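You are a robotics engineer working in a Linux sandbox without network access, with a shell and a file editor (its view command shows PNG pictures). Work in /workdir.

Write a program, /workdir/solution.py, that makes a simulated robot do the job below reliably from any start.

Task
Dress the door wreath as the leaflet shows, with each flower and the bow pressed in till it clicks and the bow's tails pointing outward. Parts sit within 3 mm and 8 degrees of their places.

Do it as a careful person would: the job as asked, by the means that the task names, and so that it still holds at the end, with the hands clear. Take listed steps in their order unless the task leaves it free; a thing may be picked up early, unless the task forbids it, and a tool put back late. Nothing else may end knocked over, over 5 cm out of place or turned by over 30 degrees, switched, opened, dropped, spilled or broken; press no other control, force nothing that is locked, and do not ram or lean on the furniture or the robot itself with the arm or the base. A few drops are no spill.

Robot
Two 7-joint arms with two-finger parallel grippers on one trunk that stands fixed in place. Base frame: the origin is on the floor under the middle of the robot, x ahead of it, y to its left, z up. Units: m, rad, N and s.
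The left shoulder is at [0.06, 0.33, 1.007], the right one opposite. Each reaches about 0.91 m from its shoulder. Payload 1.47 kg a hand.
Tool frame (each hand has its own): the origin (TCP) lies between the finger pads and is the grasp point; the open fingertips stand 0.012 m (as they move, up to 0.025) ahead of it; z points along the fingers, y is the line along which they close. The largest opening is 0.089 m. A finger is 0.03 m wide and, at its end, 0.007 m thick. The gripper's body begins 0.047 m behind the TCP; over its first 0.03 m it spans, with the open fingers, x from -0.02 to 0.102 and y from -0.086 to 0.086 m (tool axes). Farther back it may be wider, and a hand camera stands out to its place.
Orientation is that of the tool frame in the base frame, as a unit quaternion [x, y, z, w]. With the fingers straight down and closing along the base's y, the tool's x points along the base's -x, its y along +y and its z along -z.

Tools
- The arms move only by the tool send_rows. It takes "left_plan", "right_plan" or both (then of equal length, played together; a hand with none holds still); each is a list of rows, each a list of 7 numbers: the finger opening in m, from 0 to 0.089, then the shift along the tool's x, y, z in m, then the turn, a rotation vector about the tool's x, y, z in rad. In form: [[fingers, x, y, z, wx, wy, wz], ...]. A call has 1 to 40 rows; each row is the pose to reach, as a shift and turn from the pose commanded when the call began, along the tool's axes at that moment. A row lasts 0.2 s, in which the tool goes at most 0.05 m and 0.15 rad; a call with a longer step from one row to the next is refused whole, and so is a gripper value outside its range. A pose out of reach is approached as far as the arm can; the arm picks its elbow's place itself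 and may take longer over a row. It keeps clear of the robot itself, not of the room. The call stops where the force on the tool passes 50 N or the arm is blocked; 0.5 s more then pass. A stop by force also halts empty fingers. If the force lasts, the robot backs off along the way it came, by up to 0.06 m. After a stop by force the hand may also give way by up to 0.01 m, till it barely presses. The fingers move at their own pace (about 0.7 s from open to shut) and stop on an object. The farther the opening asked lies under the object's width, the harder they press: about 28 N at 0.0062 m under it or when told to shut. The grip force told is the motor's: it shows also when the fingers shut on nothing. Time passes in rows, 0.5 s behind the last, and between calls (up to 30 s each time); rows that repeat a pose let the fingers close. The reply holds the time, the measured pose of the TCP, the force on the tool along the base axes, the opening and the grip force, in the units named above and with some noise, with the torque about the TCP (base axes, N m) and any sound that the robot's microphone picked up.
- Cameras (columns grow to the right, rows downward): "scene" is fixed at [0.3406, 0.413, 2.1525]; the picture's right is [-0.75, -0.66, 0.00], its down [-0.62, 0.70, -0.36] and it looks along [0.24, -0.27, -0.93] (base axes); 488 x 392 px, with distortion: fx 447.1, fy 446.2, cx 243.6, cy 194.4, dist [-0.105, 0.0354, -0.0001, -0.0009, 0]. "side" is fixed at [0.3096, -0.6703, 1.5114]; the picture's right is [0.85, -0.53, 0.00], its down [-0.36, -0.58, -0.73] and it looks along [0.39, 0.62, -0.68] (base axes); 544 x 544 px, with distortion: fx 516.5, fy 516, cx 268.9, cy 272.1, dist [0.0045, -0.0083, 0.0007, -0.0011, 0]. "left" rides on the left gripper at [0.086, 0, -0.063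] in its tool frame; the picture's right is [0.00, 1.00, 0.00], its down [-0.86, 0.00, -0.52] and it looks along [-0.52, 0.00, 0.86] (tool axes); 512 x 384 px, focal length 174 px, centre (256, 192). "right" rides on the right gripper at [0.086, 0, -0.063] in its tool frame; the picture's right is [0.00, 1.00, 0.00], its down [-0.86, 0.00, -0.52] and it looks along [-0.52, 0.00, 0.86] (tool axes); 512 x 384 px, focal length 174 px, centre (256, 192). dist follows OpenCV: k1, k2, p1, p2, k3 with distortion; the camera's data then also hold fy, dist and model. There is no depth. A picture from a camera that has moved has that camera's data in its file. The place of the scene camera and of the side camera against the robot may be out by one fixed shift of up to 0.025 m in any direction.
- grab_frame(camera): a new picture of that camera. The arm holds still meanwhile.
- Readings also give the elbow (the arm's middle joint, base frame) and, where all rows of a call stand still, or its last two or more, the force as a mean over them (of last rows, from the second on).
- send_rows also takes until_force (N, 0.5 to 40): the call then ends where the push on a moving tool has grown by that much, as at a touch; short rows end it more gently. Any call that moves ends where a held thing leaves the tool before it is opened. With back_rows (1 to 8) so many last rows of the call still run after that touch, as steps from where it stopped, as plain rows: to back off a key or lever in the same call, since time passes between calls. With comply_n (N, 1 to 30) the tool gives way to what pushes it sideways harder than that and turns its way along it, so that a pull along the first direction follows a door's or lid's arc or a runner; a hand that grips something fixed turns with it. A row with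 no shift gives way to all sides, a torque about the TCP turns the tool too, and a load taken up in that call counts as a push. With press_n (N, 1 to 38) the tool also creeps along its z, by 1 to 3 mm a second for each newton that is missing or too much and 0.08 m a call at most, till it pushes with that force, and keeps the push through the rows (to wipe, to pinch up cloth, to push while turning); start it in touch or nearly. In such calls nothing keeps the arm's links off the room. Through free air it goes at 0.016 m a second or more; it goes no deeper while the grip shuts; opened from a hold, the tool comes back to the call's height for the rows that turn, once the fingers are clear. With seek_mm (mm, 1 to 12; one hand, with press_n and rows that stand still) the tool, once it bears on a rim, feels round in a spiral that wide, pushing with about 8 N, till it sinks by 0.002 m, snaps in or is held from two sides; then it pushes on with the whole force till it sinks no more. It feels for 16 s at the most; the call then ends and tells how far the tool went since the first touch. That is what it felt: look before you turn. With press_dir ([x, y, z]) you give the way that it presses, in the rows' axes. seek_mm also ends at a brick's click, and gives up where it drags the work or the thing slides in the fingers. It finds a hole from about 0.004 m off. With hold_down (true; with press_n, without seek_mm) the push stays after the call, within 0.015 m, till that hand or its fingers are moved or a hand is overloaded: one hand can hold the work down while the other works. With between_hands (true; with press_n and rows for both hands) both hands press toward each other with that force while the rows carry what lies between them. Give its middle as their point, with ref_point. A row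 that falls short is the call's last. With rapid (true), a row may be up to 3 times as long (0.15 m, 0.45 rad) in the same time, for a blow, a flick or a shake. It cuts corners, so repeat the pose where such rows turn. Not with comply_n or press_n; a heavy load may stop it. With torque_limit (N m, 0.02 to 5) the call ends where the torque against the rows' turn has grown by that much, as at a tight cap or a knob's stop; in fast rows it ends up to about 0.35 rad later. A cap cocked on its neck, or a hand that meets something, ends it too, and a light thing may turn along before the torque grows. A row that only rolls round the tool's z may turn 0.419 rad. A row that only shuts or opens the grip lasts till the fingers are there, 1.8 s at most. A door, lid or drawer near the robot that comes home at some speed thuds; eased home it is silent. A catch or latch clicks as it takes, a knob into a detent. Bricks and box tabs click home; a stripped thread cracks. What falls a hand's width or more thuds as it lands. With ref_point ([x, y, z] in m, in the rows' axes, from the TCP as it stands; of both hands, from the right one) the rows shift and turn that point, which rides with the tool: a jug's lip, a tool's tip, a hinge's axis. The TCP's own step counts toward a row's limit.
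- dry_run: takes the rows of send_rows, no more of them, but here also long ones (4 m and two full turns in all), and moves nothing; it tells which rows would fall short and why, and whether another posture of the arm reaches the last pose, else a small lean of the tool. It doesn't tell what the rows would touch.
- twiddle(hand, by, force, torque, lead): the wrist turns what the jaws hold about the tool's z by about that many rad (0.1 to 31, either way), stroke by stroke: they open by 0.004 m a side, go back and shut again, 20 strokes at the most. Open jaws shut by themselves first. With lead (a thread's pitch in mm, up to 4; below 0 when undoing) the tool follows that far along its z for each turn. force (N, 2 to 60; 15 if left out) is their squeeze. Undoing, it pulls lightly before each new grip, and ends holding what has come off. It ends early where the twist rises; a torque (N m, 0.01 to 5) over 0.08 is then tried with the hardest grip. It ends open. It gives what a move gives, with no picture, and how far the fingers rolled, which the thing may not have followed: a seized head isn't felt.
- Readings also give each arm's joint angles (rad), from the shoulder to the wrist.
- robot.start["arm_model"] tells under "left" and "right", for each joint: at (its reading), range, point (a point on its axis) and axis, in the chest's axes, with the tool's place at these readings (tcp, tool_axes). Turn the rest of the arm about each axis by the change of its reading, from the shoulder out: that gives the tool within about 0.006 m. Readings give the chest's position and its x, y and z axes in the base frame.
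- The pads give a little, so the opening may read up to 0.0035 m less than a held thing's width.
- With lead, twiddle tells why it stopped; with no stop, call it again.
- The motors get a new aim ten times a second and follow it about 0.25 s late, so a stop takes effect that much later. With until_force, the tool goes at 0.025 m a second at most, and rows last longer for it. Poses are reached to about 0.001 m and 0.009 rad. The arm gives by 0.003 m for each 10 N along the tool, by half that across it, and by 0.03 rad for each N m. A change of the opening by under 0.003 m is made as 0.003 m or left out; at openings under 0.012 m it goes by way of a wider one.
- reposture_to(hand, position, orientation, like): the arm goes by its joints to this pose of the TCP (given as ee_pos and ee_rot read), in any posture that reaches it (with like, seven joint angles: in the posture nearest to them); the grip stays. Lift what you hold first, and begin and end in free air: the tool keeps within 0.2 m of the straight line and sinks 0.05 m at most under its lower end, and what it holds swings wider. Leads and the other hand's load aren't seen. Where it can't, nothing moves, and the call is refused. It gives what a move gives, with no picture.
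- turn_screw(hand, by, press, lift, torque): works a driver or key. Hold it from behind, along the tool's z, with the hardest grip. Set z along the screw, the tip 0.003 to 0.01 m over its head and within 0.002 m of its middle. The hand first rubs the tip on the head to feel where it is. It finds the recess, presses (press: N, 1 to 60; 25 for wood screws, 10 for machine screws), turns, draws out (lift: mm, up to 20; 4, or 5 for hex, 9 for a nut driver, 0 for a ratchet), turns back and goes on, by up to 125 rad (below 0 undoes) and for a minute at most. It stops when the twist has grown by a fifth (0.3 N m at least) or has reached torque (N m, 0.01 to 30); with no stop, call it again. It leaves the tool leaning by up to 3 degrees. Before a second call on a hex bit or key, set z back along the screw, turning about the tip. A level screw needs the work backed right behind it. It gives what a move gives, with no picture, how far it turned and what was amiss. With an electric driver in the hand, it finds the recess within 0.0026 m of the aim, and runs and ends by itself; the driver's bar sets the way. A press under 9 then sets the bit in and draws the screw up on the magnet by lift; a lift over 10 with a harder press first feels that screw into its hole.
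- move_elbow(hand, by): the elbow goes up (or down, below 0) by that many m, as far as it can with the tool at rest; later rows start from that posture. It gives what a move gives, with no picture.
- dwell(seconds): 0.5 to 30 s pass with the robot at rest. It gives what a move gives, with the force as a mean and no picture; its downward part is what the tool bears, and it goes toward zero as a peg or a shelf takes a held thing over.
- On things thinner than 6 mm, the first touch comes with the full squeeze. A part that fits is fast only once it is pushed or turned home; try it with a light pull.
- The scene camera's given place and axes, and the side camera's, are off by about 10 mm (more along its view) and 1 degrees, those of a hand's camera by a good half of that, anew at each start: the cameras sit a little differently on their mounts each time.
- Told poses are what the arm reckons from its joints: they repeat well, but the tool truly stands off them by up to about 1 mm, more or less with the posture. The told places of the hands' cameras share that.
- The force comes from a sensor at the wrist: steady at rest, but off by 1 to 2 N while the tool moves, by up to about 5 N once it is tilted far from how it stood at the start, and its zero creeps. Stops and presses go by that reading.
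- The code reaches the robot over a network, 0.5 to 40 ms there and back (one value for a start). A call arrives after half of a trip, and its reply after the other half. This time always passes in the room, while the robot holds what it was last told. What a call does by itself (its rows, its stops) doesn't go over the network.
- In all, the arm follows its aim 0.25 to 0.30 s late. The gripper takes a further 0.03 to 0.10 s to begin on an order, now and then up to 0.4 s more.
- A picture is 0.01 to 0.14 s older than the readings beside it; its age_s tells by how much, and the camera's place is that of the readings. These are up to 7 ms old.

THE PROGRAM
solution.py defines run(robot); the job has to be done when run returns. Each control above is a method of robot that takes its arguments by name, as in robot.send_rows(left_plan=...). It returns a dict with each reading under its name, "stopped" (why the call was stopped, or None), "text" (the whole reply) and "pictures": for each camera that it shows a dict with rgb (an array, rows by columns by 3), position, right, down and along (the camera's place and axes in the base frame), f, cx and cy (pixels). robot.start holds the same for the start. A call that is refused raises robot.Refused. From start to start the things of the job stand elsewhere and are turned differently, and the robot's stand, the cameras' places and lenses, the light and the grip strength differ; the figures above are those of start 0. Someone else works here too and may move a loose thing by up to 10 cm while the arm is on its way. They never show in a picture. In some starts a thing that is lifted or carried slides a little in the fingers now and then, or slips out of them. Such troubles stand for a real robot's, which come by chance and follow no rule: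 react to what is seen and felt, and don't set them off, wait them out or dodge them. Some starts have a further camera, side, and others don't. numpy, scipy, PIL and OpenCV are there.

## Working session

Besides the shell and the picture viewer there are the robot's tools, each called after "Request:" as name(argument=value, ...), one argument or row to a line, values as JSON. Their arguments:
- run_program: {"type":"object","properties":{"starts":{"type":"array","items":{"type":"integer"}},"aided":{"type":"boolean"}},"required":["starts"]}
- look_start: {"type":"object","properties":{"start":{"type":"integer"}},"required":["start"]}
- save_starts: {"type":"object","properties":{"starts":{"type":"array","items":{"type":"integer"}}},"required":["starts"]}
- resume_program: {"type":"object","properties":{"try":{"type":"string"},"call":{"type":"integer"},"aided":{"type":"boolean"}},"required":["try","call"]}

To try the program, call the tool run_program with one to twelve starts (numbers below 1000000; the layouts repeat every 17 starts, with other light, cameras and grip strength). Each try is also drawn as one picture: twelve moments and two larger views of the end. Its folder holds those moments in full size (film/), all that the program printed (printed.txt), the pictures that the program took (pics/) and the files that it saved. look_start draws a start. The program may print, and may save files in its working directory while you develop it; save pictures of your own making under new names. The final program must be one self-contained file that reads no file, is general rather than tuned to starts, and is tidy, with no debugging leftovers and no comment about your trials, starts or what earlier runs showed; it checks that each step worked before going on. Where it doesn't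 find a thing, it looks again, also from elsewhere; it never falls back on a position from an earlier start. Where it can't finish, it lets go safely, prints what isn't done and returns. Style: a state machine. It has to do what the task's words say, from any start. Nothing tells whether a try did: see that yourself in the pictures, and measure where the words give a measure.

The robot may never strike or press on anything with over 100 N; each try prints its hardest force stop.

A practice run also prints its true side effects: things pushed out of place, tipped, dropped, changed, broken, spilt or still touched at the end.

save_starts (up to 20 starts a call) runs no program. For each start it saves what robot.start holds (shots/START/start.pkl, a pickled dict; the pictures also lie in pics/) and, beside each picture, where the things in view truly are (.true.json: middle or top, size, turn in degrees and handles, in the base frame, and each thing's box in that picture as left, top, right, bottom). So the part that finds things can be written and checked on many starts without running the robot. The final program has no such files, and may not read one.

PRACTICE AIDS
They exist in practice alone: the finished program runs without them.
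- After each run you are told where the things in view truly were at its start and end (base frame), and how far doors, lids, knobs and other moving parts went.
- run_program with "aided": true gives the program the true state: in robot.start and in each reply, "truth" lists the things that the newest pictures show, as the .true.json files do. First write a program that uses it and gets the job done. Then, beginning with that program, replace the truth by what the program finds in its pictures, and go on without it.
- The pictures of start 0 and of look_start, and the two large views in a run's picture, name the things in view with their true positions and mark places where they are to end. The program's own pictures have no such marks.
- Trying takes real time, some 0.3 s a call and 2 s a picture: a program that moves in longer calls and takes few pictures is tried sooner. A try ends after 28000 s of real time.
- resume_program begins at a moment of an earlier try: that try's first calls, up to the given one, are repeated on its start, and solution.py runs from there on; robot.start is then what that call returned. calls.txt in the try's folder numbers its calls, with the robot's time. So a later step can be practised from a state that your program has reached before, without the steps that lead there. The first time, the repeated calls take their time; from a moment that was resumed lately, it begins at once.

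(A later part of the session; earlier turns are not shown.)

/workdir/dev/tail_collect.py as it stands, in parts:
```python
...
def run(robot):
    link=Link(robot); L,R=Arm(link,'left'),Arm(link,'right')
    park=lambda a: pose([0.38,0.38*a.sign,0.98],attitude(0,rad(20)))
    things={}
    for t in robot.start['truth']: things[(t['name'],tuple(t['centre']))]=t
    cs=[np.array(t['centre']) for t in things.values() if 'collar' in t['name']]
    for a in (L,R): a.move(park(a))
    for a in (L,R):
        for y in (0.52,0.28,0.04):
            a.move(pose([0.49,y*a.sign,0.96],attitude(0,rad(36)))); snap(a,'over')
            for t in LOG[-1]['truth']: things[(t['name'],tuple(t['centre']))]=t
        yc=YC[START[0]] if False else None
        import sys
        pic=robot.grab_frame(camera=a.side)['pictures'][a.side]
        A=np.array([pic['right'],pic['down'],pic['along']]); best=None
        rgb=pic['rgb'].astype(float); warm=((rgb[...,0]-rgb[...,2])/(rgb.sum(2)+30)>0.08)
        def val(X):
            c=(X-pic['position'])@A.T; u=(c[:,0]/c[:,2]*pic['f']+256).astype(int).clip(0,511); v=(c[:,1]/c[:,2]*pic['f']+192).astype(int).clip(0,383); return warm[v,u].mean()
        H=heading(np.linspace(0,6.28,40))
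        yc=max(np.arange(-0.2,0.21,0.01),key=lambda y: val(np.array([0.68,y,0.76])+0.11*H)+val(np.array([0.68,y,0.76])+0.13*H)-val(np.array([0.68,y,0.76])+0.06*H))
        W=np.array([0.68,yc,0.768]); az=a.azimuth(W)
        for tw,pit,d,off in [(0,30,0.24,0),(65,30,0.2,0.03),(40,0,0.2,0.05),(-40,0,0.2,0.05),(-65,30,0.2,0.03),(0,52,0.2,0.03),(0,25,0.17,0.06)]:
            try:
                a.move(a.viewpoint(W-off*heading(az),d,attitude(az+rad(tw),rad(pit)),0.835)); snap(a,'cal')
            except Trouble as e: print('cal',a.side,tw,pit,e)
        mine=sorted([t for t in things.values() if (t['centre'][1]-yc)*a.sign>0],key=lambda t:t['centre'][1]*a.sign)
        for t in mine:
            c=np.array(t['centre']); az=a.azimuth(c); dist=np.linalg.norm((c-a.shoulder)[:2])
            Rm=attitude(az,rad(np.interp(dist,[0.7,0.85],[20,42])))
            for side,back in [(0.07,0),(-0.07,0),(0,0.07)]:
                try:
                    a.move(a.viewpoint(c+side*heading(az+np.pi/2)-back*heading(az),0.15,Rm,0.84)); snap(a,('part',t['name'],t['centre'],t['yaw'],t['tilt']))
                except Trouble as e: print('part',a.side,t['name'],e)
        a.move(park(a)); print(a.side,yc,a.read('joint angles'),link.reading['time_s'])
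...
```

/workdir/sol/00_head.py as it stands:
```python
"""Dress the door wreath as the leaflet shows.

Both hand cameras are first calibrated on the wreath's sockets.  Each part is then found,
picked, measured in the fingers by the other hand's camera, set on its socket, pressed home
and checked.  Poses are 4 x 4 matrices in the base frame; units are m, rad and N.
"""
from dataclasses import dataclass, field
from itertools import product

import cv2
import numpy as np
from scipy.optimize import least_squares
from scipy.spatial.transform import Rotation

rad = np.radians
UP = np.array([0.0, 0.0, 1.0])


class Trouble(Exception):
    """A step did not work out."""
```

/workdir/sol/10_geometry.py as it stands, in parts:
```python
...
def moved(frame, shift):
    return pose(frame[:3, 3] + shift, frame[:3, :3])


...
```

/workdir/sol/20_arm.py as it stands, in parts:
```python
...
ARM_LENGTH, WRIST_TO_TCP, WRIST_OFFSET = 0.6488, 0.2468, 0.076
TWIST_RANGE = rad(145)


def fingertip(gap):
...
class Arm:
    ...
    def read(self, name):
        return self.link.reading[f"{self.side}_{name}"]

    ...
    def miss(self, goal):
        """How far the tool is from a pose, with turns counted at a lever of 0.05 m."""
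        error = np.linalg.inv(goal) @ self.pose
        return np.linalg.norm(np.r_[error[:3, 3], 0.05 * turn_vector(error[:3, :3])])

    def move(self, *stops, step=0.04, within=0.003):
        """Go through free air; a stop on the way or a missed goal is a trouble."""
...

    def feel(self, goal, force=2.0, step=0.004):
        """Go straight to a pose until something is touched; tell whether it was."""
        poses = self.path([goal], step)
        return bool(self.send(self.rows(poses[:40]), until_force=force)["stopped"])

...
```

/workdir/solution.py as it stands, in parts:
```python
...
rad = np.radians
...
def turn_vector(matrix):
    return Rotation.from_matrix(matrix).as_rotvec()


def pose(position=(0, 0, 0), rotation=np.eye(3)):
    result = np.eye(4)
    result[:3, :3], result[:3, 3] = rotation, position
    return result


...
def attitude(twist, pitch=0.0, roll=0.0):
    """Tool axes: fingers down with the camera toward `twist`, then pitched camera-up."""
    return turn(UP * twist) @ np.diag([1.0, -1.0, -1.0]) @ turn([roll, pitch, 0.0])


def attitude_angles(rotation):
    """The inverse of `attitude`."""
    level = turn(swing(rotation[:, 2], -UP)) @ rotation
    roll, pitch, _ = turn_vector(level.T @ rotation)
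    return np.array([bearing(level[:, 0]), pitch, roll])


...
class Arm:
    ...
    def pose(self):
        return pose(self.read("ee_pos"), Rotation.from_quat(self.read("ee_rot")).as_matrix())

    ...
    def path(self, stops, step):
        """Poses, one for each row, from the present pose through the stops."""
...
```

```bash
cd /workdir && cat > dev/ld.py <<'EOF'
import sys, pickle, glob, cv2, numpy as np
sys.path.insert(0,'/workdir/dev')
np.set_printoptions(precision=4, suppress=True, linewidth=170)
def load(path):
    D=pickle.load(open(path+'/log.pkl','rb'))
    for l in D['log']:
        if 'pic' in l and l['pic']['rgb'].ndim<3: l['pic']['rgb']=cv2.imdecode(l['pic']['rgb'],1)
    return D
def wr(name,rgb): cv2.imwrite('/workdir/v/'+name+'.png',np.ascontiguousarray(rgb[...,::-1]))
def grid(ims,n):
    h=max(i.shape[0] for i in ims); w=max(i.shape[1] for i in ims)
    out=np.zeros((h*((len(ims)+n-1)//n),w*n,3),np.uint8)
    for k,i in enumerate(ims): out[k//n*h:k//n*h+i.shape[0],k%n*w:k%n*w+i.shape[1]]=i if i.ndim==3 else i[...,None]
    return out
EOF
python - <<'EOF'
import sys; sys.path[:0]=['.','dev']
from ld import *
import solution as s
D=load('runs/009_start18')
for l in D['log']:
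    p=l['pic']; C=s.pose(p['position'],np.array([p['right'],p['down'],p['along']]).T); N=l['tool']@s.CAMERA_MOUNT
    a=s.attitude_angles(l['tool'][:3,:3])
    print(l['side'][0],str(l['tag'] if isinstance(l['tag'],str) else l['tag'][1])[:9].ljust(9),np.round(l['tool'][:3,3],2),np.degrees(a[:2]).round(),np.round(l['joints'],2),((C-N)[:3,3]*1000).round(1),(s.turn_vector(N[:3,:3].T@C[:3,:3])*1000).round(1))
EOF
tail -n +75 runs/009_start18/calls.txt | cut -c1-150 | sed -n 20,50p
```

```text
l over      [0.49 0.52 0.96] [ 0. 36.] [ 0.14 -0.33 -0.61  2.58  0.35  0.29 -0.79] [-0.6  0.7  1.1] [-1.   1.1 -1.9]
l over      [0.49 0.28 0.96] [-0. 36.] [-0.13 -0.45  0.3   2.76  0.11  0.19  0.08] [-0.8  0.3  1. ] [-0.9  0.6 -0.9]
l over      [0.49 0.04 0.96] [-0. 36.] [-0.66 -0.35  1.31  2.38 -0.18  0.37  0.87] [-1.   0.1  0.9] [ 0.1 -1.1 -0.2]
l cal       [0.61 0.16 0.91] [-17.  30.] [-2.15 -0.23  2.47  2.22  0.46  0.24 -0.35] [-0.7  0.2  0.9] [-2.2  0.7 -1.1]
l cal       [0.61 0.1  0.87] [48. 30.] [-1.64 -0.91  1.96  1.8   0.41  0.83  1.14] [-0.7  0.4  0.9] [-1.9 -0.3 -1.8]
l cal       [0.63 0.15 0.89] [22. -0.] [-2.17 -0.67  2.27  1.58  0.55  1.16  0.36] [-0.2  1.2  0.5] [-1.9  1.7 -2.2]
l cal       [0.63 0.16 0.89] [-57.   0.] [-2.34 -0.57  2.51  1.61  0.37  1.08 -0.93] [-0.6  0.2  0.8] [-0.6  1.4 -1.2]
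l cal       [0.64 0.21 0.87] [-82.  30.] [-2.59 -0.56  2.51  1.74  0.98  1.1  -1.97] [-0.7  0.4  0.8] [ 0.4  0.7 -0.4]
l cal       [0.56 0.18 0.84] [-17.  52.] [-2.02 -0.28  2.37  2.33  2.89  0.31 -2.71] [-0.9  0.2  1. ] [-1.1  1.1 -0.3]
l cal       [0.57 0.17 0.84] [-17.  25.] [-1.68 -0.5   2.02  2.27  1.16  0.4  -0.84] [-0.4  0.1  0.9] [-2.3  0.8 -0.1]
l white pap [0.58 0.4  0.84] [-0. 20.] [-2.1  -0.55  1.95  2.23  1.11  0.58 -0.93] [-0.3  0.1  0.7] [-1.7 -1.4 -0.8]
l white pap [0.58 0.26 0.84] [-0. 20.] [-1.76 -0.63  1.91  2.24  1.07  0.55 -0.59] [-0.6  0.2  1.1] [-0.7  0.7  0.1]
l white pap [0.51 0.33 0.84] [-0. 20.] [-1.55 -0.44  1.65  2.51  1.05  0.44 -0.76] [-0.7  0.4  0.8] [-2.1 -0.8 -0.3]
l pink pape [0.53 0.4  0.84] [-1. 20.] [-1.88 -0.38  1.78  2.44  1.03  0.46 -0.93] [-0.8  0.7  0.9] [-0.4  0.8 -1.1]
l pink pape [0.53 0.26 0.84] [-0. 20.] [-1.5  -0.51  1.75  2.44  1.03  0.44 -0.56] [-0.8  0.3  0.6] [-0.4  1.  -0.3]
l pink pape [0.46 0.33 0.84] [-0. 20.] [-1.14 -0.44  1.3   2.7   1.09  0.41 -0.79] [-0.8  0.3  0.7] [-1.9  0.9 -1.1]
l leaf coll [0.72 0.44 0.84] [ 3. 22.] [-2.58 -0.86  2.22  1.66  1.1   0.72 -0.77] [-0.9  0.3  0.9] [-0.8  0.5 -1.3]
l leaf coll [0.73 0.3  0.84] [ 4. 23.] [-2.31 -0.88  2.18  1.68  1.04  0.67 -0.5 ] [-0.7  0.6  0.6] [ 0.2  1.3 -0.9]
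l leaf coll [0.65 0.37 0.84] [ 4. 23.] [-2.26 -0.67  2.15  2.01  1.09  0.54 -0.74] [-0.4  0.2  1.1] [-1.1  0.  -1.4]
l leaf coll [0.68 0.53 0.84] [12. 20.] [-2.67 -0.84  2.17  1.7   1.06  0.77 -0.74] [-1.2  0.2  1.1] [-0.5 -0.9 -0.7]
l leaf coll [0.71 0.39 0.84] [11. 20.] [-2.4  -0.86  2.14  1.73  1.01  0.72 -0.48] [-0.3  0.2  0.7] [-1.5 -0.6 -0.1]
l leaf coll [0.63 0.44 0.84] [11. 20.] [-2.33 -0.68  2.07  2.04  1.06  0.61 -0.72] [-0.8  0.4  1.1] [-0.8  0.1 -0.4]
l white pap [0.76 0.53 0.84] [11. 33.] [-2.79 -0.96  2.3   1.51  1.29  0.59 -0.87] [-0.5  0.6  1. ] [-0.7 -0.6 -1.1]
l white pap [0.79 0.4  0.84] [11. 33.] [-2.53 -0.99  2.25  1.53  1.2   0.52 -0.58] [-0.5  0.1  1. ] [-1.9 -1.  -2.1]
l white pap [0.71 0.45 0.84] [10. 33.] [-2.52 -0.77  2.28  1.85  1.34  0.41 -0.92] [-0.9  0.1  1.1] [1.  0.  0.1]
l yellow pa [0.57 0.57 0.84] [18. 20.] [-2.56 -0.62  2.05  2.1   1.09  0.62 -0.89] [-0.5  0.7  0.8] [ 0.3  1.5 -0.6]
l yellow pa [0.61 0.44 0.84] [18. 20.] [-2.24 -0.68  2.    2.1   1.05  0.59 -0.56] [-0.5 -0.1  1.1] [-0.4  1.5  1.6]
l yellow pa [0.52 0.48 0.84] [18. 20.] [-2.12 -0.45  1.85  2.39  1.04  0.44 -0.76] [-0.6  0.2  0.5] [-2.4 -1.1  0.1]
l red paper [0.59 0.68 0.84] [27. 19.] [-2.88 -0.84  2.11  1.77  1.11  0.78 -0.79] [-0.6  0.6  0.6] [-1.2 -0.9 -2.1]
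l red paper [0.66 0.55 0.84] [27. 20.] [-2.61 -0.85  2.09  1.79  1.06  0.72 -0.52] [-0.4  0.3  0.5] [-2.4 -0.8 -1.7]
l red paper [0.56 0.58 0.84] [27. 20.] [-2.53 -0.66  2.02  2.1   1.1   0.6  -0.74] [-0.6  0.2  1.2] [-0.8 -0.3 -1.4]
r over      [ 0.49 -0.52  0.96] [-0. 36.] [-0.18 -0.28 -0.27  2.56  0.6   0.34 -0.97] [-0.8  0.2 -0. ] [ 0.8  0.1 -0.3]
r over      [ 0.49 -0.28  0.96] [ 0. 36.] [-0.31 -0.48  0.52  2.74  0.43  0.22 -0.16] [-0.7  0.7  0.1] [-0.7  0.3 -1.3]
r over      [ 0.49 -0.04  0.96] [-0. 36.] [-0.75 -0.52  1.41  2.38  0.27  0.37  0.55] [-0.6  0.7 -0.3] [-0.7  0.8 -2.5]
r cal       [0.62 0.09 0.91] [37. 30.] [-2.08 -0.59  2.66  1.67  0.53  0.45 -0.36] [-0.4  0.7  0.2] [ 0.1 -0.4 -2.8]
r cal       [0.67 0.05 0.87] [102.  30.] [-2.45 -0.98  2.59  1.02  1.02  1.29 -1.74] [-0.4  0.8  0.1] [ 0.5 -1.3 -1.1]
r cal       [0.62 0.08 0.89] [77. -0.] [-2.2  -1.09  2.33  0.78  0.71  1.48 -0.94] [-0.7  1.1 -0.1] [-0.4  0.4 -1.6]
r cal       [0.62 0.09 0.89] [-3. -0.] [-2.13 -1.14  2.14  0.8   0.88  1.51  0.42] [-0.3  0.6  0.2] [-0.3  2.2 -1.7]
r cal       [0.6  0.14 0.87] [-28.  30.] [-1.72 -1.29  1.89  1.04  0.7   1.17  1.07] [-0.4  0.2 -0. ] [-0.3 -0.6 -2.5]
r cal       [0.58 0.05 0.84] [37. 52.] [-2.44 -0.6   3.05  2.18 -0.08 -0.55  0.1 ] [-0.4  0.4  0.4] [-0.9 -0.3  0.7]
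r cal       [0.59 0.06 0.85] [36. 25.] [-2.09 -1.22  1.92  1.   -1.83 -1.11  2.58] [-0.4  0.4 -0.1] [-2.2  1.6  0.3]
r leaf coll [ 0.67 -0.02  0.84] [21. 25.] [-2.51 -1.39  1.82  0.4  -1.81 -1.2   3.  ] [-0.4  0.6  0.2] [-0.7 -0.6  0.1]
r leaf coll [ 0.63 -0.11  0.84] [21. 25.] [-2.1  -1.3   1.65  1.48 -1.52 -1.22  2.28] [-0.   0.6  0.1] [-2.1  0.1  0. ]
r white pap [ 0.47 -0.03  0.84] [28. 20.] [-1.57 -1.23  1.57  1.93 -1.62 -1.23  2.24] [-0.3  0.7  0. ] [-0.   0.3 -1.7]
r white pap [ 0.54 -0.15  0.84] [29. 20.] [-1.92 -1.19  1.62  1.93 -1.58 -1.27  1.9 ] [-0.7  0.2 -0. ] [-0.5 -0.2  0.2]
r white pap [ 0.44 -0.12  0.84] [29. 20.] [-1.55 -1.17  1.5   2.3  -1.58 -1.24  1.87] [-0.4  0.8  0.3] [-0.8  0.4 -0.5]
r white pap [ 0.55 -0.03  0.84] [25. 20.] [-1.86 -1.28  1.64  1.54 -1.64 -1.25  2.43] [-0.6  0.8  0.1] [-1.1  1.  -2.2]
r white pap [ 0.61 -0.15  0.84] [25. 20.] [-2.15 -1.25  1.68  1.54 -1.61 -1.28  2.13] [-0.3  0.2 -0.3] [-2.1 -1.2 -1.3]
r white pap [ 0.51 -0.12  0.84] [25. 20.] [-1.78 -1.2   1.59  1.99 -1.59 -1.24  2.03] [-0.5  0.5  0.2] [ 0.5 -1.1 -1.9]
r pink pape [ 0.72 -0.14  0.84] [16. 39.] [-2.3  -1.25  1.83  1.35 -1.4  -0.93  2.2 ] [-0.6  0.4  0.3] [-0.  -0.9  0.5]
r red paper [ 0.55 -0.09  0.84] [18. 20.] [-1.87 -1.16  1.69  1.71 -1.72 -1.14  2.36] [-0.5  0.7  0.1] [-1.5  0.2 -3.2]
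r red paper [ 0.6  -0.22  0.84] [19. 20.] [-2.2  -1.13  1.74  1.71 -1.68 -1.19  2.03] [-0.3 -0.1 -0.1] [ 0.9 -0.8 -1.1]
r red paper [ 0.51 -0.18  0.84] [18. 20.] [-1.83 -1.04  1.62  2.11 -1.67 -1.11  1.98] [-0.5  0.7 -0. ] [-0.8  0.1 -1.7]
r leaf coll [ 0.66 -0.11  0.84] [14. 20.] [-2.39 -1.34  1.74  0.91 -1.72 -1.27  2.74] [-0.3  0.5 -0.1] [-1.4 -0.2 -1.1]
r leaf coll [ 0.7  -0.25  0.84] [14. 20.] [-2.63 -1.34  1.74  0.92 -1.65 -1.3   2.48] [-0.3  0.4 -0.1] [-0.9 -0.8 -0.9]
r leaf coll [ 0.61 -0.2   0.84] [13. 20.] [-2.2  -1.18  1.73  1.58 -1.69 -1.19  2.26] [-0.7  0.9  0.1] [-0.2  0.8 -0.9]
r yellow pa [ 0.48 -0.16  0.84] [14. 20.] [-1.67 -1.06  1.57  2.19 -1.69 -1.08  2.13] [-0.2  0.3  0.2] [-1.2  1.2  0.3]
r yellow pa [ 0.51 -0.29  0.84] [14. 20.] [-2.06 -0.97  1.63  2.18 -1.69 -1.1   1.75] [-0.7  0.4 -0. ] [-1.1  0.3 -1.6]
r yellow pa [ 0.43 -0.24  0.84] [14. 20.] [-1.66 -0.96  1.44  2.51 -1.68 -1.06  1.78] [-0.9  0.6  0. ] [-0.7  0.3 -1.3]
r purple pa [ 0.49 -0.27  0.84] [-1. 20.] [-1.88 -1.02  1.55  2.26 -1.71 -1.05  2.11] [-0.4  0.7  0.3] [ 0.   1.9 -0.1]
r purple pa [ 0.49 -0.41  0.84] [-1. 20.] [-2.28 -0.95  1.59  2.27 -1.68 -1.09  1.7 ] [-0.6  0.4 -0. ] [-1.3 -1.2 -3. ]
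r purple pa [ 0.42 -0.34  0.84] [-1. 20.] [-1.87 -0.96  1.4   2.58 -1.68 -1.06  1.74] [-0.3  0.5 -0.1] [-1.7  0.  -1.7]
r blue ribb [ 0.58 -0.31  0.84] [-5. 20.] [-2.21 -1.11  1.67  1.87 -1.72 -1.12  2.28] [-0.6  0.6 -0. ] [-1.8 -0.1 -2.5]
r blue ribb [ 0.56 -0.45  0.84] [-5. 20.] [-2.55 -1.07  1.73  1.87 -1.68 -1.16  1.94] [-0.5  0.1 -0.1] [-0.7 -0.8 -0.8]
r blue ribb [ 0.5  -0.37  0.84] [-5. 20.] [-2.17 -1.    1.58  2.24 -1.68 -1.08  1.91] [-0.4  0.6  0. ] [-1.   0.9 -1.5]
94 98.2 s send_rows
95 99.0 s send_rows
96 100.4 s send_rows
97 100.5 s grab_frame
98 102.8 s send_rows
99 102.8 s grab_frame
100 104.2 s send_rows
101 104.2 s grab_frame
102 105.4 s send_rows
103 105.4 s grab_frame
104 106.8 s send_rows
105 106.8 s grab_frame
106 108.2 s send_rows
107 108.2 s grab_frame
108 109.3 s send_rows
109 109.4 s grab_frame
110 111.5 s send_rows
111 112.3 s send_rows
112 113.1 s send_rows
113 114.2 s send_rows
114 114.9 s send_rows
115 115.7 s send_rows
116 116.7 s send_rows
117 116.8 s grab_frame
118 118.3 s send_rows
119 118.3 s grab_frame
120 119.8 s send_rows
121 119.8 s grab_frame
122 121.0 s send_rows
123 121.0 s grab_frame
124 122.7 s send_rows
```

```bash
cd /workdir && cat > dev/kin.py <<'EOF'
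import numpy as np
from scipy.spatial.transform import Rotation as R
def fk(m,q):
    T=np.eye(4); pts=[]; axs=[]
    for i in range(7):
        p=np.array(m['point'][i]); a=np.array(m['axis'][i]); a/=np.linalg.norm(a)
        pts.append(T[:3,:3]@p+T[:3,3]); axs.append(T[:3,:3]@a)
        Q=np.eye(4); Q[:3,:3]=R.from_rotvec(a*(q[i]-m['at'][i])).as_matrix(); Q[:3,3]=p-Q[:3,:3]@p; T=T@Q
    E=np.eye(4); E[:3,:3]=np.array(m['tool_axes']).T; E[:3,3]=m['tcp']
    E=T@E; E[2,3]+=1.007
    return E,np.array(pts)+[0,0,1.007],np.array(axs)
def swivel(m,q):
    E,P,A=fk(m,q); s,e,w=P[0],P[3],P[4]; d=(w-s)/np.linalg.norm(w-s); v=e-s; v-=d*(v@d); up=np.array([0,0,1.]); up-=d*d[2]; up/=np.linalg.norm(up)
    out=np.cross(up,d)*np.sign(s[1]); return np.degrees(np.arctan2(v@out,v@up))
EOF
python - <<'EOF'
import sys; sys.path[:0]=['.','dev']
from ld import *; from kin import *
D=load('runs/009_start18')
for k,l in enumerate(D['log']):
    if k%3==0 or k<10 or 31<=k<=42:
        m=D['start']['arm_model'][l['side']]; E,P,A=fk(m,l['joints'])
        print(l['side'][0],np.round(l['tool'][:3,3],2),((E-l['tool'])[:3,3]*1000).round(1),'elbow',P[3].round(2),'swivel',round(swivel(m,l['joints'])),np.round(l['joints'],1))
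for h in ('left','right'): m=D['start']['arm_model'][h]; print(swivel(m,m['at']),m['at'])
EOF
```

```text
l [0.49 0.52 0.96] [-0.3  0.5 -0.2] elbow [0.01 0.37 1.3 ] swivel 12 [ 0.1 -0.3 -0.6  2.6  0.3  0.3 -0.8]
l [0.49 0.28 0.96] [ 0.1 -0.4  0.4] elbow [-0.02  0.3   1.29] swivel -8 [-0.1 -0.4  0.3  2.8  0.1  0.2  0.1]
l [0.49 0.04 0.96] [-0.3 -0.6  0.2] elbow [0.02 0.24 1.29] swivel -21 [-0.7 -0.3  1.3  2.4 -0.2  0.4  0.9]
l [0.61 0.16 0.91] [0.1 0.3 0.4] elbow [0.15 0.26 1.28] swivel -8 [-2.2 -0.2  2.5  2.2  0.5  0.2 -0.4]
l [0.61 0.1  0.87] [0.4 0.1 0.5] elbow [0.13 0.09 1.17] swivel -47 [-1.6 -0.9  2.   1.8  0.4  0.8  1.1]
l [0.63 0.15 0.89] [ 0.3 -0.1  0.7] elbow [0.21 0.18 1.22] swivel -29 [-2.2 -0.7  2.3  1.6  0.6  1.2  0.4]
l [0.63 0.16 0.89] [ 0.2 -0.2  0.7] elbow [0.22 0.21 1.23] swivel -19 [-2.3 -0.6  2.5  1.6  0.4  1.1 -0.9]
l [0.64 0.21 0.87] [-0.4 -0.3 -0.6] elbow [0.24 0.26 1.23] swivel -18 [-2.6 -0.6  2.5  1.7  1.   1.1 -2. ]
l [0.56 0.18 0.84] [ 0.2 -0.4  0.5] elbow [0.14 0.24 1.28] swivel -11 [-2.  -0.3  2.4  2.3  2.9  0.3 -2.7]
l [0.57 0.17 0.84] [0.3 0.3 0.7] elbow [0.12 0.18 1.25] swivel -26 [-1.7 -0.5  2.   2.3  1.2  0.4 -0.8]
l [0.51 0.33 0.84] [-0.1 -0.3 -0.3] elbow [0.11 0.2  1.27] swivel -25 [-1.5 -0.4  1.6  2.5  1.   0.4 -0.8]
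l [0.46 0.33 0.84] [-0.4 -0.1 -0.3] elbow [0.06 0.21 1.28] swivel -25 [-1.1 -0.4  1.3  2.7  1.1  0.4 -0.8]
l [0.65 0.37 0.84] [-0.1 -0.5 -0.1] elbow [0.22 0.2  1.22] swivel -31 [-2.3 -0.7  2.2  2.   1.1  0.5 -0.7]
l [0.63 0.44 0.84] [ 0.1 -0.3  0.3] elbow [0.23 0.21 1.22] swivel -33 [-2.3 -0.7  2.1  2.   1.1  0.6 -0.7]
l [0.71 0.45 0.84] [ 0.2 -0.6  0.2] elbow [0.27 0.23 1.19] swivel -32 [-2.5 -0.8  2.3  1.8  1.3  0.4 -0.9]
l [0.52 0.48 0.84] [-0.1  0.3  0.1] elbow [0.18 0.24 1.26] swivel -25 [-2.1 -0.4  1.8  2.4  1.   0.4 -0.8]
l [0.56 0.58 0.84] [0.5 0.3 0.9] elbow [0.25 0.26 1.22] swivel -34 [-2.5 -0.7  2.   2.1  1.1  0.6 -0.7]
r [ 0.49 -0.52  0.96] [0.2 0.  0.7] elbow [ 0.03 -0.34  1.3 ] swivel 5 [-0.2 -0.3 -0.3  2.6  0.6  0.3 -1. ]
r [ 0.49 -0.28  0.96] [0.2 0.6 0.7] elbow [-0.02 -0.28  1.29] swivel -15 [-0.3 -0.5  0.5  2.7  0.4  0.2 -0.2]
r [ 0.49 -0.04  0.96] [-0.1 -0.3 -0.6] elbow [-0.01 -0.2   1.26] swivel -31 [-0.8 -0.5  1.4  2.4  0.3  0.4  0.5]
r [0.62 0.09 0.91] [0.5 0.  0.6] elbow [ 0.18 -0.17  1.22] swivel -15 [-2.1 -0.6  2.7  1.7  0.5  0.4 -0.4]
r [0.67 0.05 0.87] [-0.1  0.9  0.5] elbow [ 0.29 -0.18  1.13] swivel -26 [-2.5 -1.   2.6  1.   1.   1.3 -1.7]
r [0.62 0.08 0.89] [ 0.2 -0.3 -0.7] elbow [ 0.25 -0.13  1.11] swivel -41 [-2.2 -1.1  2.3  0.8  0.7  1.5 -0.9]
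r [0.62 0.09 0.89] [0.2 0.1 0.2] elbow [ 0.24 -0.12  1.1 ] swivel -51 [-2.1 -1.1  2.1  0.8  0.9  1.5  0.4]
r [0.6  0.14 0.87] [0.6 0.1 0.3] elbow [ 0.15 -0.05  1.07] swivel -66 [-1.7 -1.3  1.9  1.   0.7  1.2  1.1]
r [0.58 0.05 0.84] [ 0.  -0.4 -0. ] elbow [ 0.22 -0.2   1.22] swivel -3 [-2.4 -0.6  3.1  2.2 -0.1 -0.6  0.1]
r [0.59 0.06 0.85] [-0.8  0.9 -0.6] elbow [ 0.24 -0.11  1.09] swivel -63 [-2.1 -1.2  1.9  1.  -1.8 -1.1  2.6]
r [ 0.67 -0.02  0.84] [-0.   0.3  0.5] elbow [ 0.32 -0.2   1.05] swivel -76 [-2.5 -1.4  1.8  0.4 -1.8 -1.2  3. ]
r [ 0.63 -0.11  0.84] [ 0.2 -0.6 -0.1] elbow [ 0.25 -0.11  1.08] swivel -76 [-2.1 -1.3  1.7  1.5 -1.5 -1.2  2.3]
r [ 0.44 -0.12  0.84] [-0.4  0.2 -0.2] elbow [ 0.11 -0.06  1.13] swivel -69 [-1.5 -1.2  1.5  2.3 -1.6 -1.2  1.9]
r [ 0.51 -0.12  0.84] [-0.   0.8  0.1] elbow [ 0.17 -0.07  1.11] swivel -71 [-1.8 -1.2  1.6  2.  -1.6 -1.2  2. ]
r [ 0.6  -0.22  0.84] [-0.2 -0.1 -0.5] elbow [ 0.26 -0.14  1.12] swivel -64 [-2.2 -1.1  1.7  1.7 -1.7 -1.2  2. ]
r [ 0.7  -0.25  0.84] [ 0.  -0.3 -0. ] elbow [ 0.34 -0.24  1.07] swivel -76 [-2.6 -1.3  1.7  0.9 -1.7 -1.3  2.5]
r [ 0.51 -0.29  0.84] [-0.1 -0.1  0.1] elbow [ 0.22 -0.14  1.17] swivel -57 [-2.1 -1.   1.6  2.2 -1.7 -1.1  1.8]
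r [ 0.49 -0.41  0.84] [0.  0.2 0.3] elbow [ 0.25 -0.18  1.18] swivel -56 [-2.3 -0.9  1.6  2.3 -1.7 -1.1  1.7]
r [ 0.56 -0.45  0.84] [-0.1 -0.4  0. ] elbow [ 0.31 -0.23  1.14] swivel -61 [-2.6 -1.1  1.7  1.9 -1.7 -1.2  1.9]
28.080618286701906 [0.79517, -0.68277, -0.44454, 2.21482, -0.27367, 1.56224, -2.69968]
2.031111749104152 [0.35552, 0.10437, 0.30421, 1.86488, -0.03421, 1.17705, -2.46929]
```

View /workdir/runs/009_start18/film.png

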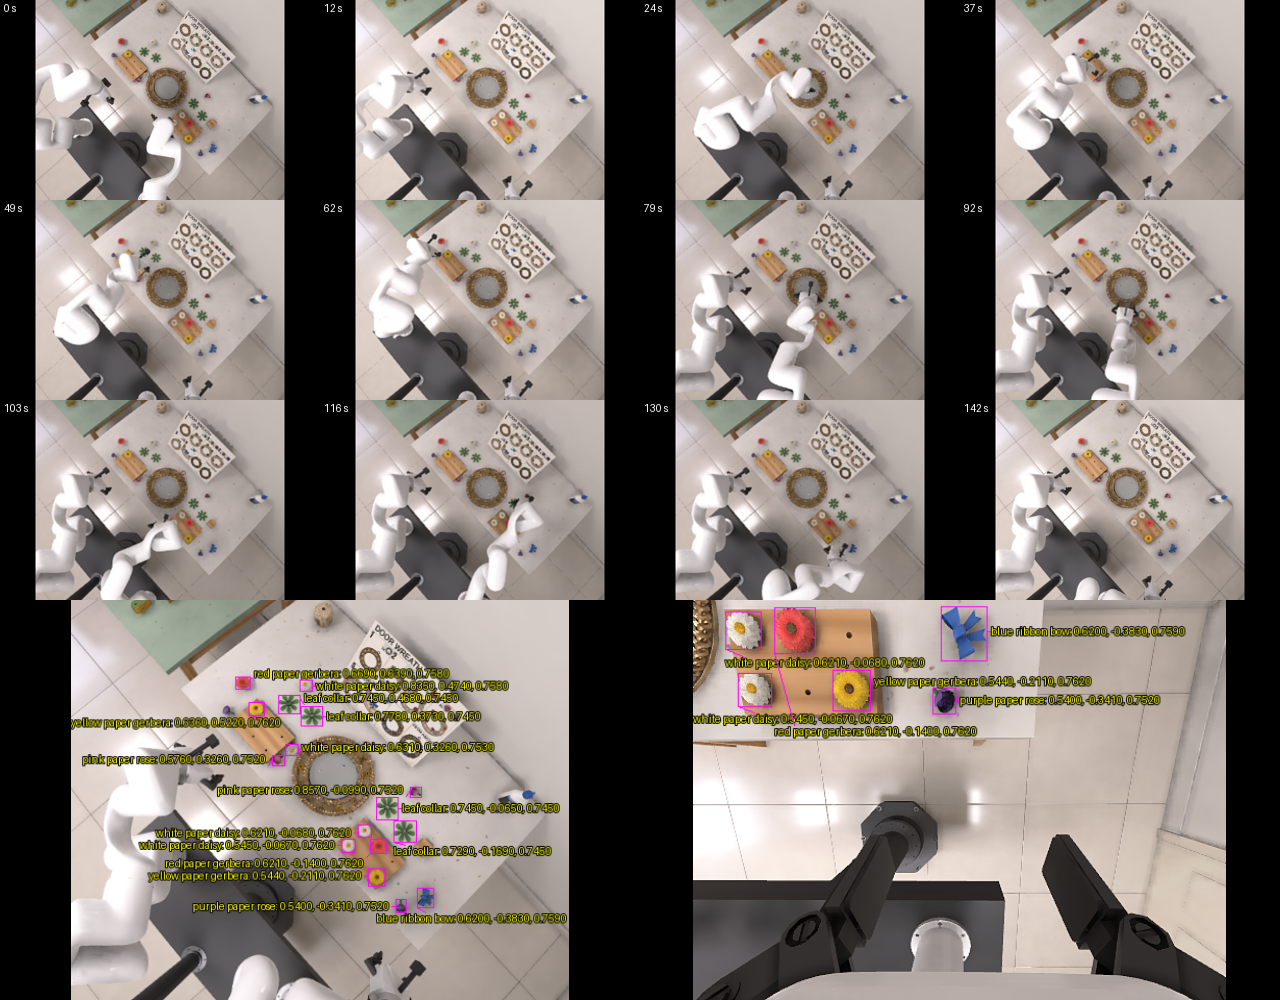

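```bash
cd /workdir && python - <<'EOF'
import sys; sys.path[:0]=['.','dev']
from ld import *; from kin import *
import solution as s
from scipy.optimize import least_squares
D=load('runs/009_start18')
def ik(m,T,sw,q0):
    def f(q):
        E=fk(m,q)[0]; return np.r_[(E-T)[:3,3],0.2*s.turn_vector(E[:3,:3]@T[:3,:3].T),0.002*(swivel(m,q)-sw)]
    r=least_squares(f,q0); return r.x,r.cost
for h,sg in (('left',1),('right',-1)):
    m=D['start']['arm_model'][h]
    for sw in (30,45,60):
        q,c=ik(m,s.pose([0.42,0.40*sg,0.98],s.attitude(0,s.rad(20))),sw,[1,-0.7,-1,2.2,-0.7,1,0.5]); print(h,sw,q.round(2),c,fk(m,q)[1][3])
m=D['start']['arm_model']['left']
for name,T in [('obs',s.pose([0.50,0.10,0.86],s.attitude(s.rad(-70),s.rad(62)))),('obs2',s.pose([0.50,0.10,0.86],s.attitude(s.rad(-90),s.rad(62)))),('near50',s.pose([0.52,0.3,0.8],s.attitude(0,s.rad(50)))),('far',s.pose([0.88,0.3,0.8],s.attitude(0,s.rad(40)))),('low',s.pose([0.6,0.3,0.8],s.attitude(s.rad(170),s.rad(-25)))),('in',s.pose([0.6,0.3,0.8],s.attitude(s.rad(-100),s.rad(55)))),('out',s.pose([0.6,0.3,0.8],s.attitude(s.rad(100),s.rad(55))))]:
    for sw in (0,30,60):
        q,c=ik(m,T,sw,[1,-0.7,-1,2.2,-0.7,1,0.5+s.attitude_angles(T[:3,:3])[0]]); print(name,sw,q.round(2),round(c,6),fk(m,q)[1][3].round(2))
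EOF
```

```text
left 30 [ 0.44 -0.75 -0.61  2.65 -0.5   0.84  0.17] 6.533017269983923e-20 [-0.0796  0.4279  1.2509]
left 45 [ 0.69 -0.89 -0.79  2.62 -0.74  0.97  0.36] 9.357631558952892e-24 [-0.0754  0.4891  1.219 ]
left 60 [ 0.89 -1.07 -0.9   2.59 -0.93  1.14  0.51] 5.2333140283292256e-21 [-0.0612  0.5434  1.1754]
right 30 [ 0.43 -0.75 -0.61  2.65 -0.5   0.84  0.17] 6.724091309244324e-20 [-0.0795 -0.4279  1.251 ]
right 45 [ 0.69 -0.89 -0.79  2.62 -0.74  0.97  0.36] 8.962115868016847e-24 [-0.0753 -0.4891  1.2191]
right 60 [ 0.89 -1.07 -0.9   2.59 -0.93  1.14  0.51] 4.964244892826652e-21 [-0.0611 -0.5434  1.1755]
obs 0 [ 3.34 -0.17 -3.14  2.44  1.78  0.88 -2.54] 0.0 [0.16 0.31 1.29]
obs 30 [ 2.13 -0.54 -1.84  2.42  1.59  0.41 -2.61] 0.0 [0.19 0.44 1.25]
obs 60 [ 1.96 -1.12 -1.9   2.57 -0.59 -0.1  -0.95] 3e-06 [0.21 0.56 1.12]
obs2 0 [ 0.1   0.31  0.    2.24  1.36  1.12 -2.48] 0.0 [0.2  0.32 1.27]
obs2 30 [ 2.24 -0.6  -2.04  2.28  0.96  0.69 -2.29] 0.0 [0.21 0.45 1.24]
obs2 60 [ 1.98 -1.09 -1.8   2.35  0.09  0.42 -1.69] 0.0 [0.21 0.55 1.13]
near50 0 [ 0.13  0.45  0.    2.77  0.12 -0.95  0.01] 0.0 [0.23 0.31 1.25]
near50 30 [ 1.82 -0.55 -1.89  2.58 -2.68  0.58  2.27] 0.0 [0.15 0.48 1.25]
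near50 60 [ 1.6  -1.07 -1.79  2.65 -2.58  0.84  1.72] 0.0 [0.12 0.59 1.14]
far 0 [ 3.17 -1.11 -3.14  1.12 -0.11  0.21  0.13] 0.0 [0.35 0.32 1.09]
far 30 [ 2.85 -1.22 -2.58  1.03 -1.06  0.4   0.62] 0.0 [0.35 0.39 1.07]
far 60 [ 2.67 -1.41 -2.08  1.   -1.6   0.65  0.7 ] 0.0 [0.34 0.42 1.03]
low 0 [0.11 0.35 0.   2.32 0.52 0.05 2.56] 0.0 [0.21 0.31 1.26]
low 30 [ 2.14 -0.65 -2.16  2.21 -1.33  0.36  3.96] 0.0 [0.2  0.48 1.22]
low 60 [ 1.89 -1.1  -1.8   2.2  -1.65  0.8   4.  ] 0.0 [0.19 0.57 1.13]
in 0 [ 2.87 -0.78 -3.14  1.57  0.85  1.41 -2.44] 0.0 [0.3  0.4  1.18]
in 30 [ 2.35 -0.92 -2.46  1.62  0.37  1.19 -2.17] 0.0 [0.27 0.49 1.15]
in 60 [ 2.06 -1.25 -2.    1.63 -0.19  1.15 -1.82] 0.0 [0.24 0.56 1.08]
out 0 [ 3.51 -0.85 -3.14  1.46 -0.78  1.5   2.45] 0.0 [0.3  0.24 1.16]
out 30 [-0.06  0.97  0.65  1.42 -1.18  1.79  2.61] 0.0 [0.33 0.31 1.14]
out 60 [ 2.84 -1.25 -1.99  1.4  -1.57  2.11  2.67] 0.0 [0.35 0.37 1.08]
```

```bash
cd /workdir && python - <<'EOF'
import re
s=open('sol/20_arm.py').read()
s=s.replace('''TWIST_RANGE = rad(145)
''','''TWIST_RANGE = rad(145)
EASY_POSTURE = np.array([-2.0, 0.8, 2.0, 2.5, -0.8, 0.9, 0.4])      # elbow up and out
''')
s=s.replace('''    def feel(self''','''    def reposture(self, goal, like=EASY_POSTURE):
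        """Go to a pose by the joints, in the posture nearest to `like`; tell whether it went."""
        try:
            self.link.reading = self.link.robot.reposture_to(
                hand=self.side, position=goal[:3, 3].tolist(), like=list(like),
                orientation=Rotation.from_matrix(goal[:3, :3]).as_quat().tolist())
        except self.link.robot.Refused as refusal:
            print(refusal)
            return False
        return self.miss(goal) < 0.01

    def feel(self''')
open('sol/20_arm.py','w').write(s)
s=open('dev/tail_collect.py').read()
s=s.replace("park=lambda a: pose([0.38,0.38*a.sign,0.98],attitude(0,rad(20)))","park=lambda a: pose([0.45,0.40*a.sign,0.98],attitude(0,rad(20)))")
s=s.replace("    for a in (L,R): a.move(park(a))\n","""    for a in (L,R):
        a.move(park(a)); t=time.time(); print(a.read('joint angles'),link.reading['time_s']); print(a.reposture(park(a)),a.read('joint angles'),link.reading['time_s'],time.time()-t,link.reading['text'][:200])
""")
s=s.replace("""        mine=sorted""","""        print('after cal',a.read('joint angles'))
        if a.read('joint angles')[5]<0:
            a.move(moved(a.pose,UP*0.12)); print(a.reposture(a.pose),a.read('joint angles'))
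        mine=sorted""")
open('dev/tail_collect.py','w').write(s)
EOF
cat sol/00_head.py sol/10_geometry.py sol/20_arm.py dev/tail_collect.py > solution.py
```

```text
(no output)
```

Request:
run_program(
  starts=[18,19],
  aided=true,
)

```text
start 18: the program crashed; ended at 103 s after 94 calls; force stops 0; side effects: none; picture: runs/010_start18/film.png
truly, at the start (base frame, m): leaf collar middle [0.745, 0.468, 0.745], turned -179.0 degrees; leaf collar middle [0.778, 0.373, 0.745], turned -3.0 degrees; leaf collar middle [0.745, -0.065, 0.745], turned -26.0 degrees; leaf collar middle [0.729, -0.169, 0.745], turned -3.0 degrees; blue ribbon bow middle [0.62, -0.383, 0.759], turned 25.0 degrees; purple paper rose middle [0.54, -0.341, 0.752], turned 38.0 degrees; red paper gerbera middle [0.669, 0.639, 0.758], turned 76.0 degrees; white paper daisy middle [0.835, 0.474, 0.758], turned -58.0 degrees; pink paper rose middle [0.857, -0.099, 0.752], turned -63.0 degrees; yellow paper gerbera middle [0.544, -0.211, 0.762], turned -91.0 degrees; white paper daisy middle [0.631, 0.326, 0.753], turned 104.0 degrees; white paper daisy middle [0.621, -0.068, 0.762], turned -91.0 degrees; yellow paper gerbera middle [0.636, 0.522, 0.762], turned -90.0 degrees; pink paper rose middle [0.576, 0.326, 0.752], turned 5.0 degrees; white paper daisy middle [0.545, -0.067, 0.762], turned -91.0 degrees; red paper gerbera middle [0.621, -0.14, 0.762], turned -91.0 degrees
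truly, at the end (base frame, m): leaf collar middle [0.745, 0.468, 0.745], turned -179.0 degrees; leaf collar middle [0.778, 0.373, 0.745], turned -3.0 degrees; leaf collar middle [0.745, -0.065, 0.745], turned -26.0 degrees; leaf collar middle [0.729, -0.169, 0.745], turned -3.0 degrees; blue ribbon bow middle [0.62, -0.383, 0.759], turned 25.0 degrees; purple paper rose middle [0.54, -0.341, 0.752], turned 38.0 degrees; red paper gerbera middle [0.669, 0.639, 0.758], turned 76.0 degrees; white paper daisy middle [0.835, 0.474, 0.758], turned -58.0 degrees; pink paper rose middle [0.857, -0.099, 0.752], turned -63.0 degrees; yellow paper gerbera middle [0.544, -0.211, 0.762], turned -91.0 degrees; white paper daisy middle [0.631, 0.326, 0.753], turned 104.0 degrees; white paper daisy middle [0.621, -0.068, 0.762], turned -91.0 degrees; yellow paper gerbera middle [0.636, 0.522, 0.762], turned -90.0 degrees; pink paper rose middle [0.576, 0.326, 0.752], turned 5.0 degrees; white paper daisy middle [0.545, -0.067, 0.762], turned -91.0 degrees; red paper gerbera middle [0.621, -0.14, 0.762], turned -91.0 degrees
[-0.044, -0.51, -0.157, 2.594, -0.014, 0.705, -0.185] 6.1
True [-2.241, 0.908, 2.201, 2.525, -0.869, 1.014, 0.456] 9.7 1.8784348964691162 time_s: 9.7
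left_ee_pos: [0.4494, 0.4, 0.9804]
left_ee_rot: [0.985, -0.003, 0.175, 0.001]
left_contact_force: [0.6, -0.5, -0.1]
left_torque: [0.08, 0.08, 0.03]
left_finger_gap: 0.0889
left_grasp_force
[-0.319, -0.503, 0.112, 2.583, 0.185, 0.724, -0.33] 15.8
True [-2.236, 0.908, 2.201, 2.522, -0.874, 1.021, 0.464] 19.2 1.5112297534942627 time_s: 19.2
left_ee_pos: [0.4501, 0.3994, 0.9801]
left_ee_rot: [0.985, 0.001, 0.174, 0.001]
left_contact_force: [0.4, -0.4, 0.0]
left_torque: [0.07, 0.07, 0.02]
left_finger_gap: 0.0889
left_grasp_for
after cal [-1.696, -0.483, 2.039, 2.271, 1.108, 0.391, -0.801]
left 0.1400000000000003 [-1.21, -0.787, 0.855, 2.524, 0.869, 1.011, -0.846] 77.0
after cal [-2.128, -1.262, 1.913, 0.869, -1.829, -1.129, 2.642]
Traceback (most recent call last):
  File "solution.py", line 281, in run
    a.move(moved(a.pose,UP*0.12)); print(a.reposture(a.pose),a.read('joint angles'))
    ~~~~~~^^^^^^^^^^^^^^^^^^^^^^^
  File "solution.py", line 205, in move
    raise Trouble(f"the {self.side} arm fell short")
<run_path>.Trouble: the right arm fell short

start 19: the program ran to its end; ended at 149 s after 148 calls; force stops 0; side effects: none; picture: runs/010_start19/film.png
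truly, at the start (base frame, m): leaf collar middle [0.784, 0.291, 0.745], turned -16.0 degrees; leaf collar middle [0.829, 0.166, 0.745], turned -166.0 degrees; leaf collar middle [0.738, -0.265, 0.745], turned -21.0 degrees; leaf collar middle [0.736, -0.373, 0.745], turned 7.0 degrees; blue ribbon bow middle [0.82, -0.552, 0.759], turned 68.0 degrees; purple paper rose middle [0.616, -0.563, 0.752], turned 143.0 degrees; red paper gerbera middle [0.507, 0.286, 0.758], turned -104.0 degrees; white paper daisy middle [0.636, 0.25, 0.762], turned -90.0 degrees; pink paper rose middle [0.864, -0.267, 0.752], turned 20.0 degrees; yellow paper gerbera middle [0.56, -0.422, 0.762], turned -90.0 degrees; white paper daisy middle [0.658, 0.14, 0.762], turned -31.0 degrees; white paper daisy middle [0.518, -0.234, 0.758], turned 94.0 degrees; yellow paper gerbera middle [0.661, 0.367, 0.758], turned 14.0 degrees; pink paper rose middle [0.641, 0.435, 0.752], turned -5.0 degrees; white paper daisy middle [0.548, -0.53, 0.758], turned -26.0 degrees; red paper gerbera middle [0.636, -0.35, 0.762], turned -90.0 degrees
truly, at the end (base frame, m): leaf collar middle [0.784, 0.291, 0.745], turned -16.0 degrees; leaf collar middle [0.829, 0.166, 0.745], turned -166.0 degrees; leaf collar middle [0.738, -0.265, 0.745], turned -21.0 degrees; leaf collar middle [0.736, -0.373, 0.745], turned 7.0 degrees; blue ribbon bow middle [0.82, -0.552, 0.759], turned 68.0 degrees; purple paper rose middle [0.616, -0.563, 0.752], turned 143.0 degrees; red paper gerbera middle [0.507, 0.286, 0.758], turned -104.0 degrees; white paper daisy middle [0.636, 0.25, 0.762], turned -90.0 degrees; pink paper rose middle [0.864, -0.267, 0.752], turned 20.0 degrees; yellow paper gerbera middle [0.56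, -0.422, 0.762], turned -90.0 degrees; white paper daisy middle [0.658, 0.14, 0.762], turned -31.0 degrees; white paper daisy middle [0.518, -0.234, 0.758], turned 94.0 degrees; yellow paper gerbera middle [0.689, 0.441, 0.754], turned 5.0 degrees; pink paper rose middle [0.641, 0.435, 0.752], turned -5.0 degrees; white paper daisy middle [0.548, -0.53, 0.758], turned -26.0 degrees; red paper gerbera middle [0.636, -0.35, 0.762], turned -90.0 degrees
[0.361, -0.579, -0.538, 2.58, -0.342, 0.745, 0.058] 6.1
True [-2.238, 0.902, 2.201, 2.522, -0.869, 1.016, 0.457] 10.1 2.012334108352661 time_s: 10.1
left_ee_pos: [0.45, 0.4, 0.9803]
left_ee_rot: [0.985, -0.002, 0.174, 0.0]
left_contact_force: [0.5, -0.7, 0.2]
left_torque: [0.11, 0.07, 0.03]
left_finger_gap: 0.0887
left_grasp_force: 0.
[0.319, -0.562, -0.496, 2.58, -0.3, 0.738, 0.033] 16.2
True [-2.239, 0.906, 2.201, 2.524, -0.871, 1.016, 0.459] 21.2 2.7449400424957275 time_s: 21.2
left_ee_pos: [0.4501, 0.3997, 0.9798]
left_ee_rot: [0.985, -0.003, 0.173, 0.0]
left_contact_force: [0.3, -0.6, 0.3]
left_torque: [0.09, 0.07, 0.02]
left_finger_gap: 0.0887
left_grasp_forc
after cal [-1.669, -0.665, 2.15, 2.011, 1.121, 0.504, -0.759]
left -0.02999999999999986 [-1.107, -0.721, 0.792, 2.536, 0.785, 0.939, -0.778] 75.0
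after cal [-2.021, -0.852, 1.983, 1.752, -1.897, -0.841, 2.201]
True [-0.976, 0.316, 1.447, 2.135, -0.592, 0.583, 0.417]
right -0.05999999999999989 [-1.18, -0.77, 0.836, 2.525, 0.848, 0.995, -0.834] 149.2
```

```bash
cd /workdir; python - <<'EOF'
import sys; sys.path[:0]=['.','dev']
from ld import *; from kin import *
D=load('runs/010_start18')
for k,l in enumerate(D['log']):
    if k%4==0 or l['tag']=='cal':
        m=D['start']['arm_model'][l['side']]; E,P,A=fk(m,l['joints'])
        print(l['side'][0],str(l['tag'])[:5],np.round(l['tool'][:3,3],2),'swivel',round(swivel(m,l['joints'])),np.round(l['joints'],1))
EOF
```

```text
Traceback (most recent call last):
  File "<stdin>", line 3, in <module>
  File "/workdir/dev/ld.py", line 5, in load
    D=pickle.load(open(path+'/log.pkl','rb'))
                  ~~~~^^^^^^^^^^^^^^^^^^^^^^
FileNotFoundError: [Errno 2] No such file or directory: 'runs/010_start18/log.pkl'
```

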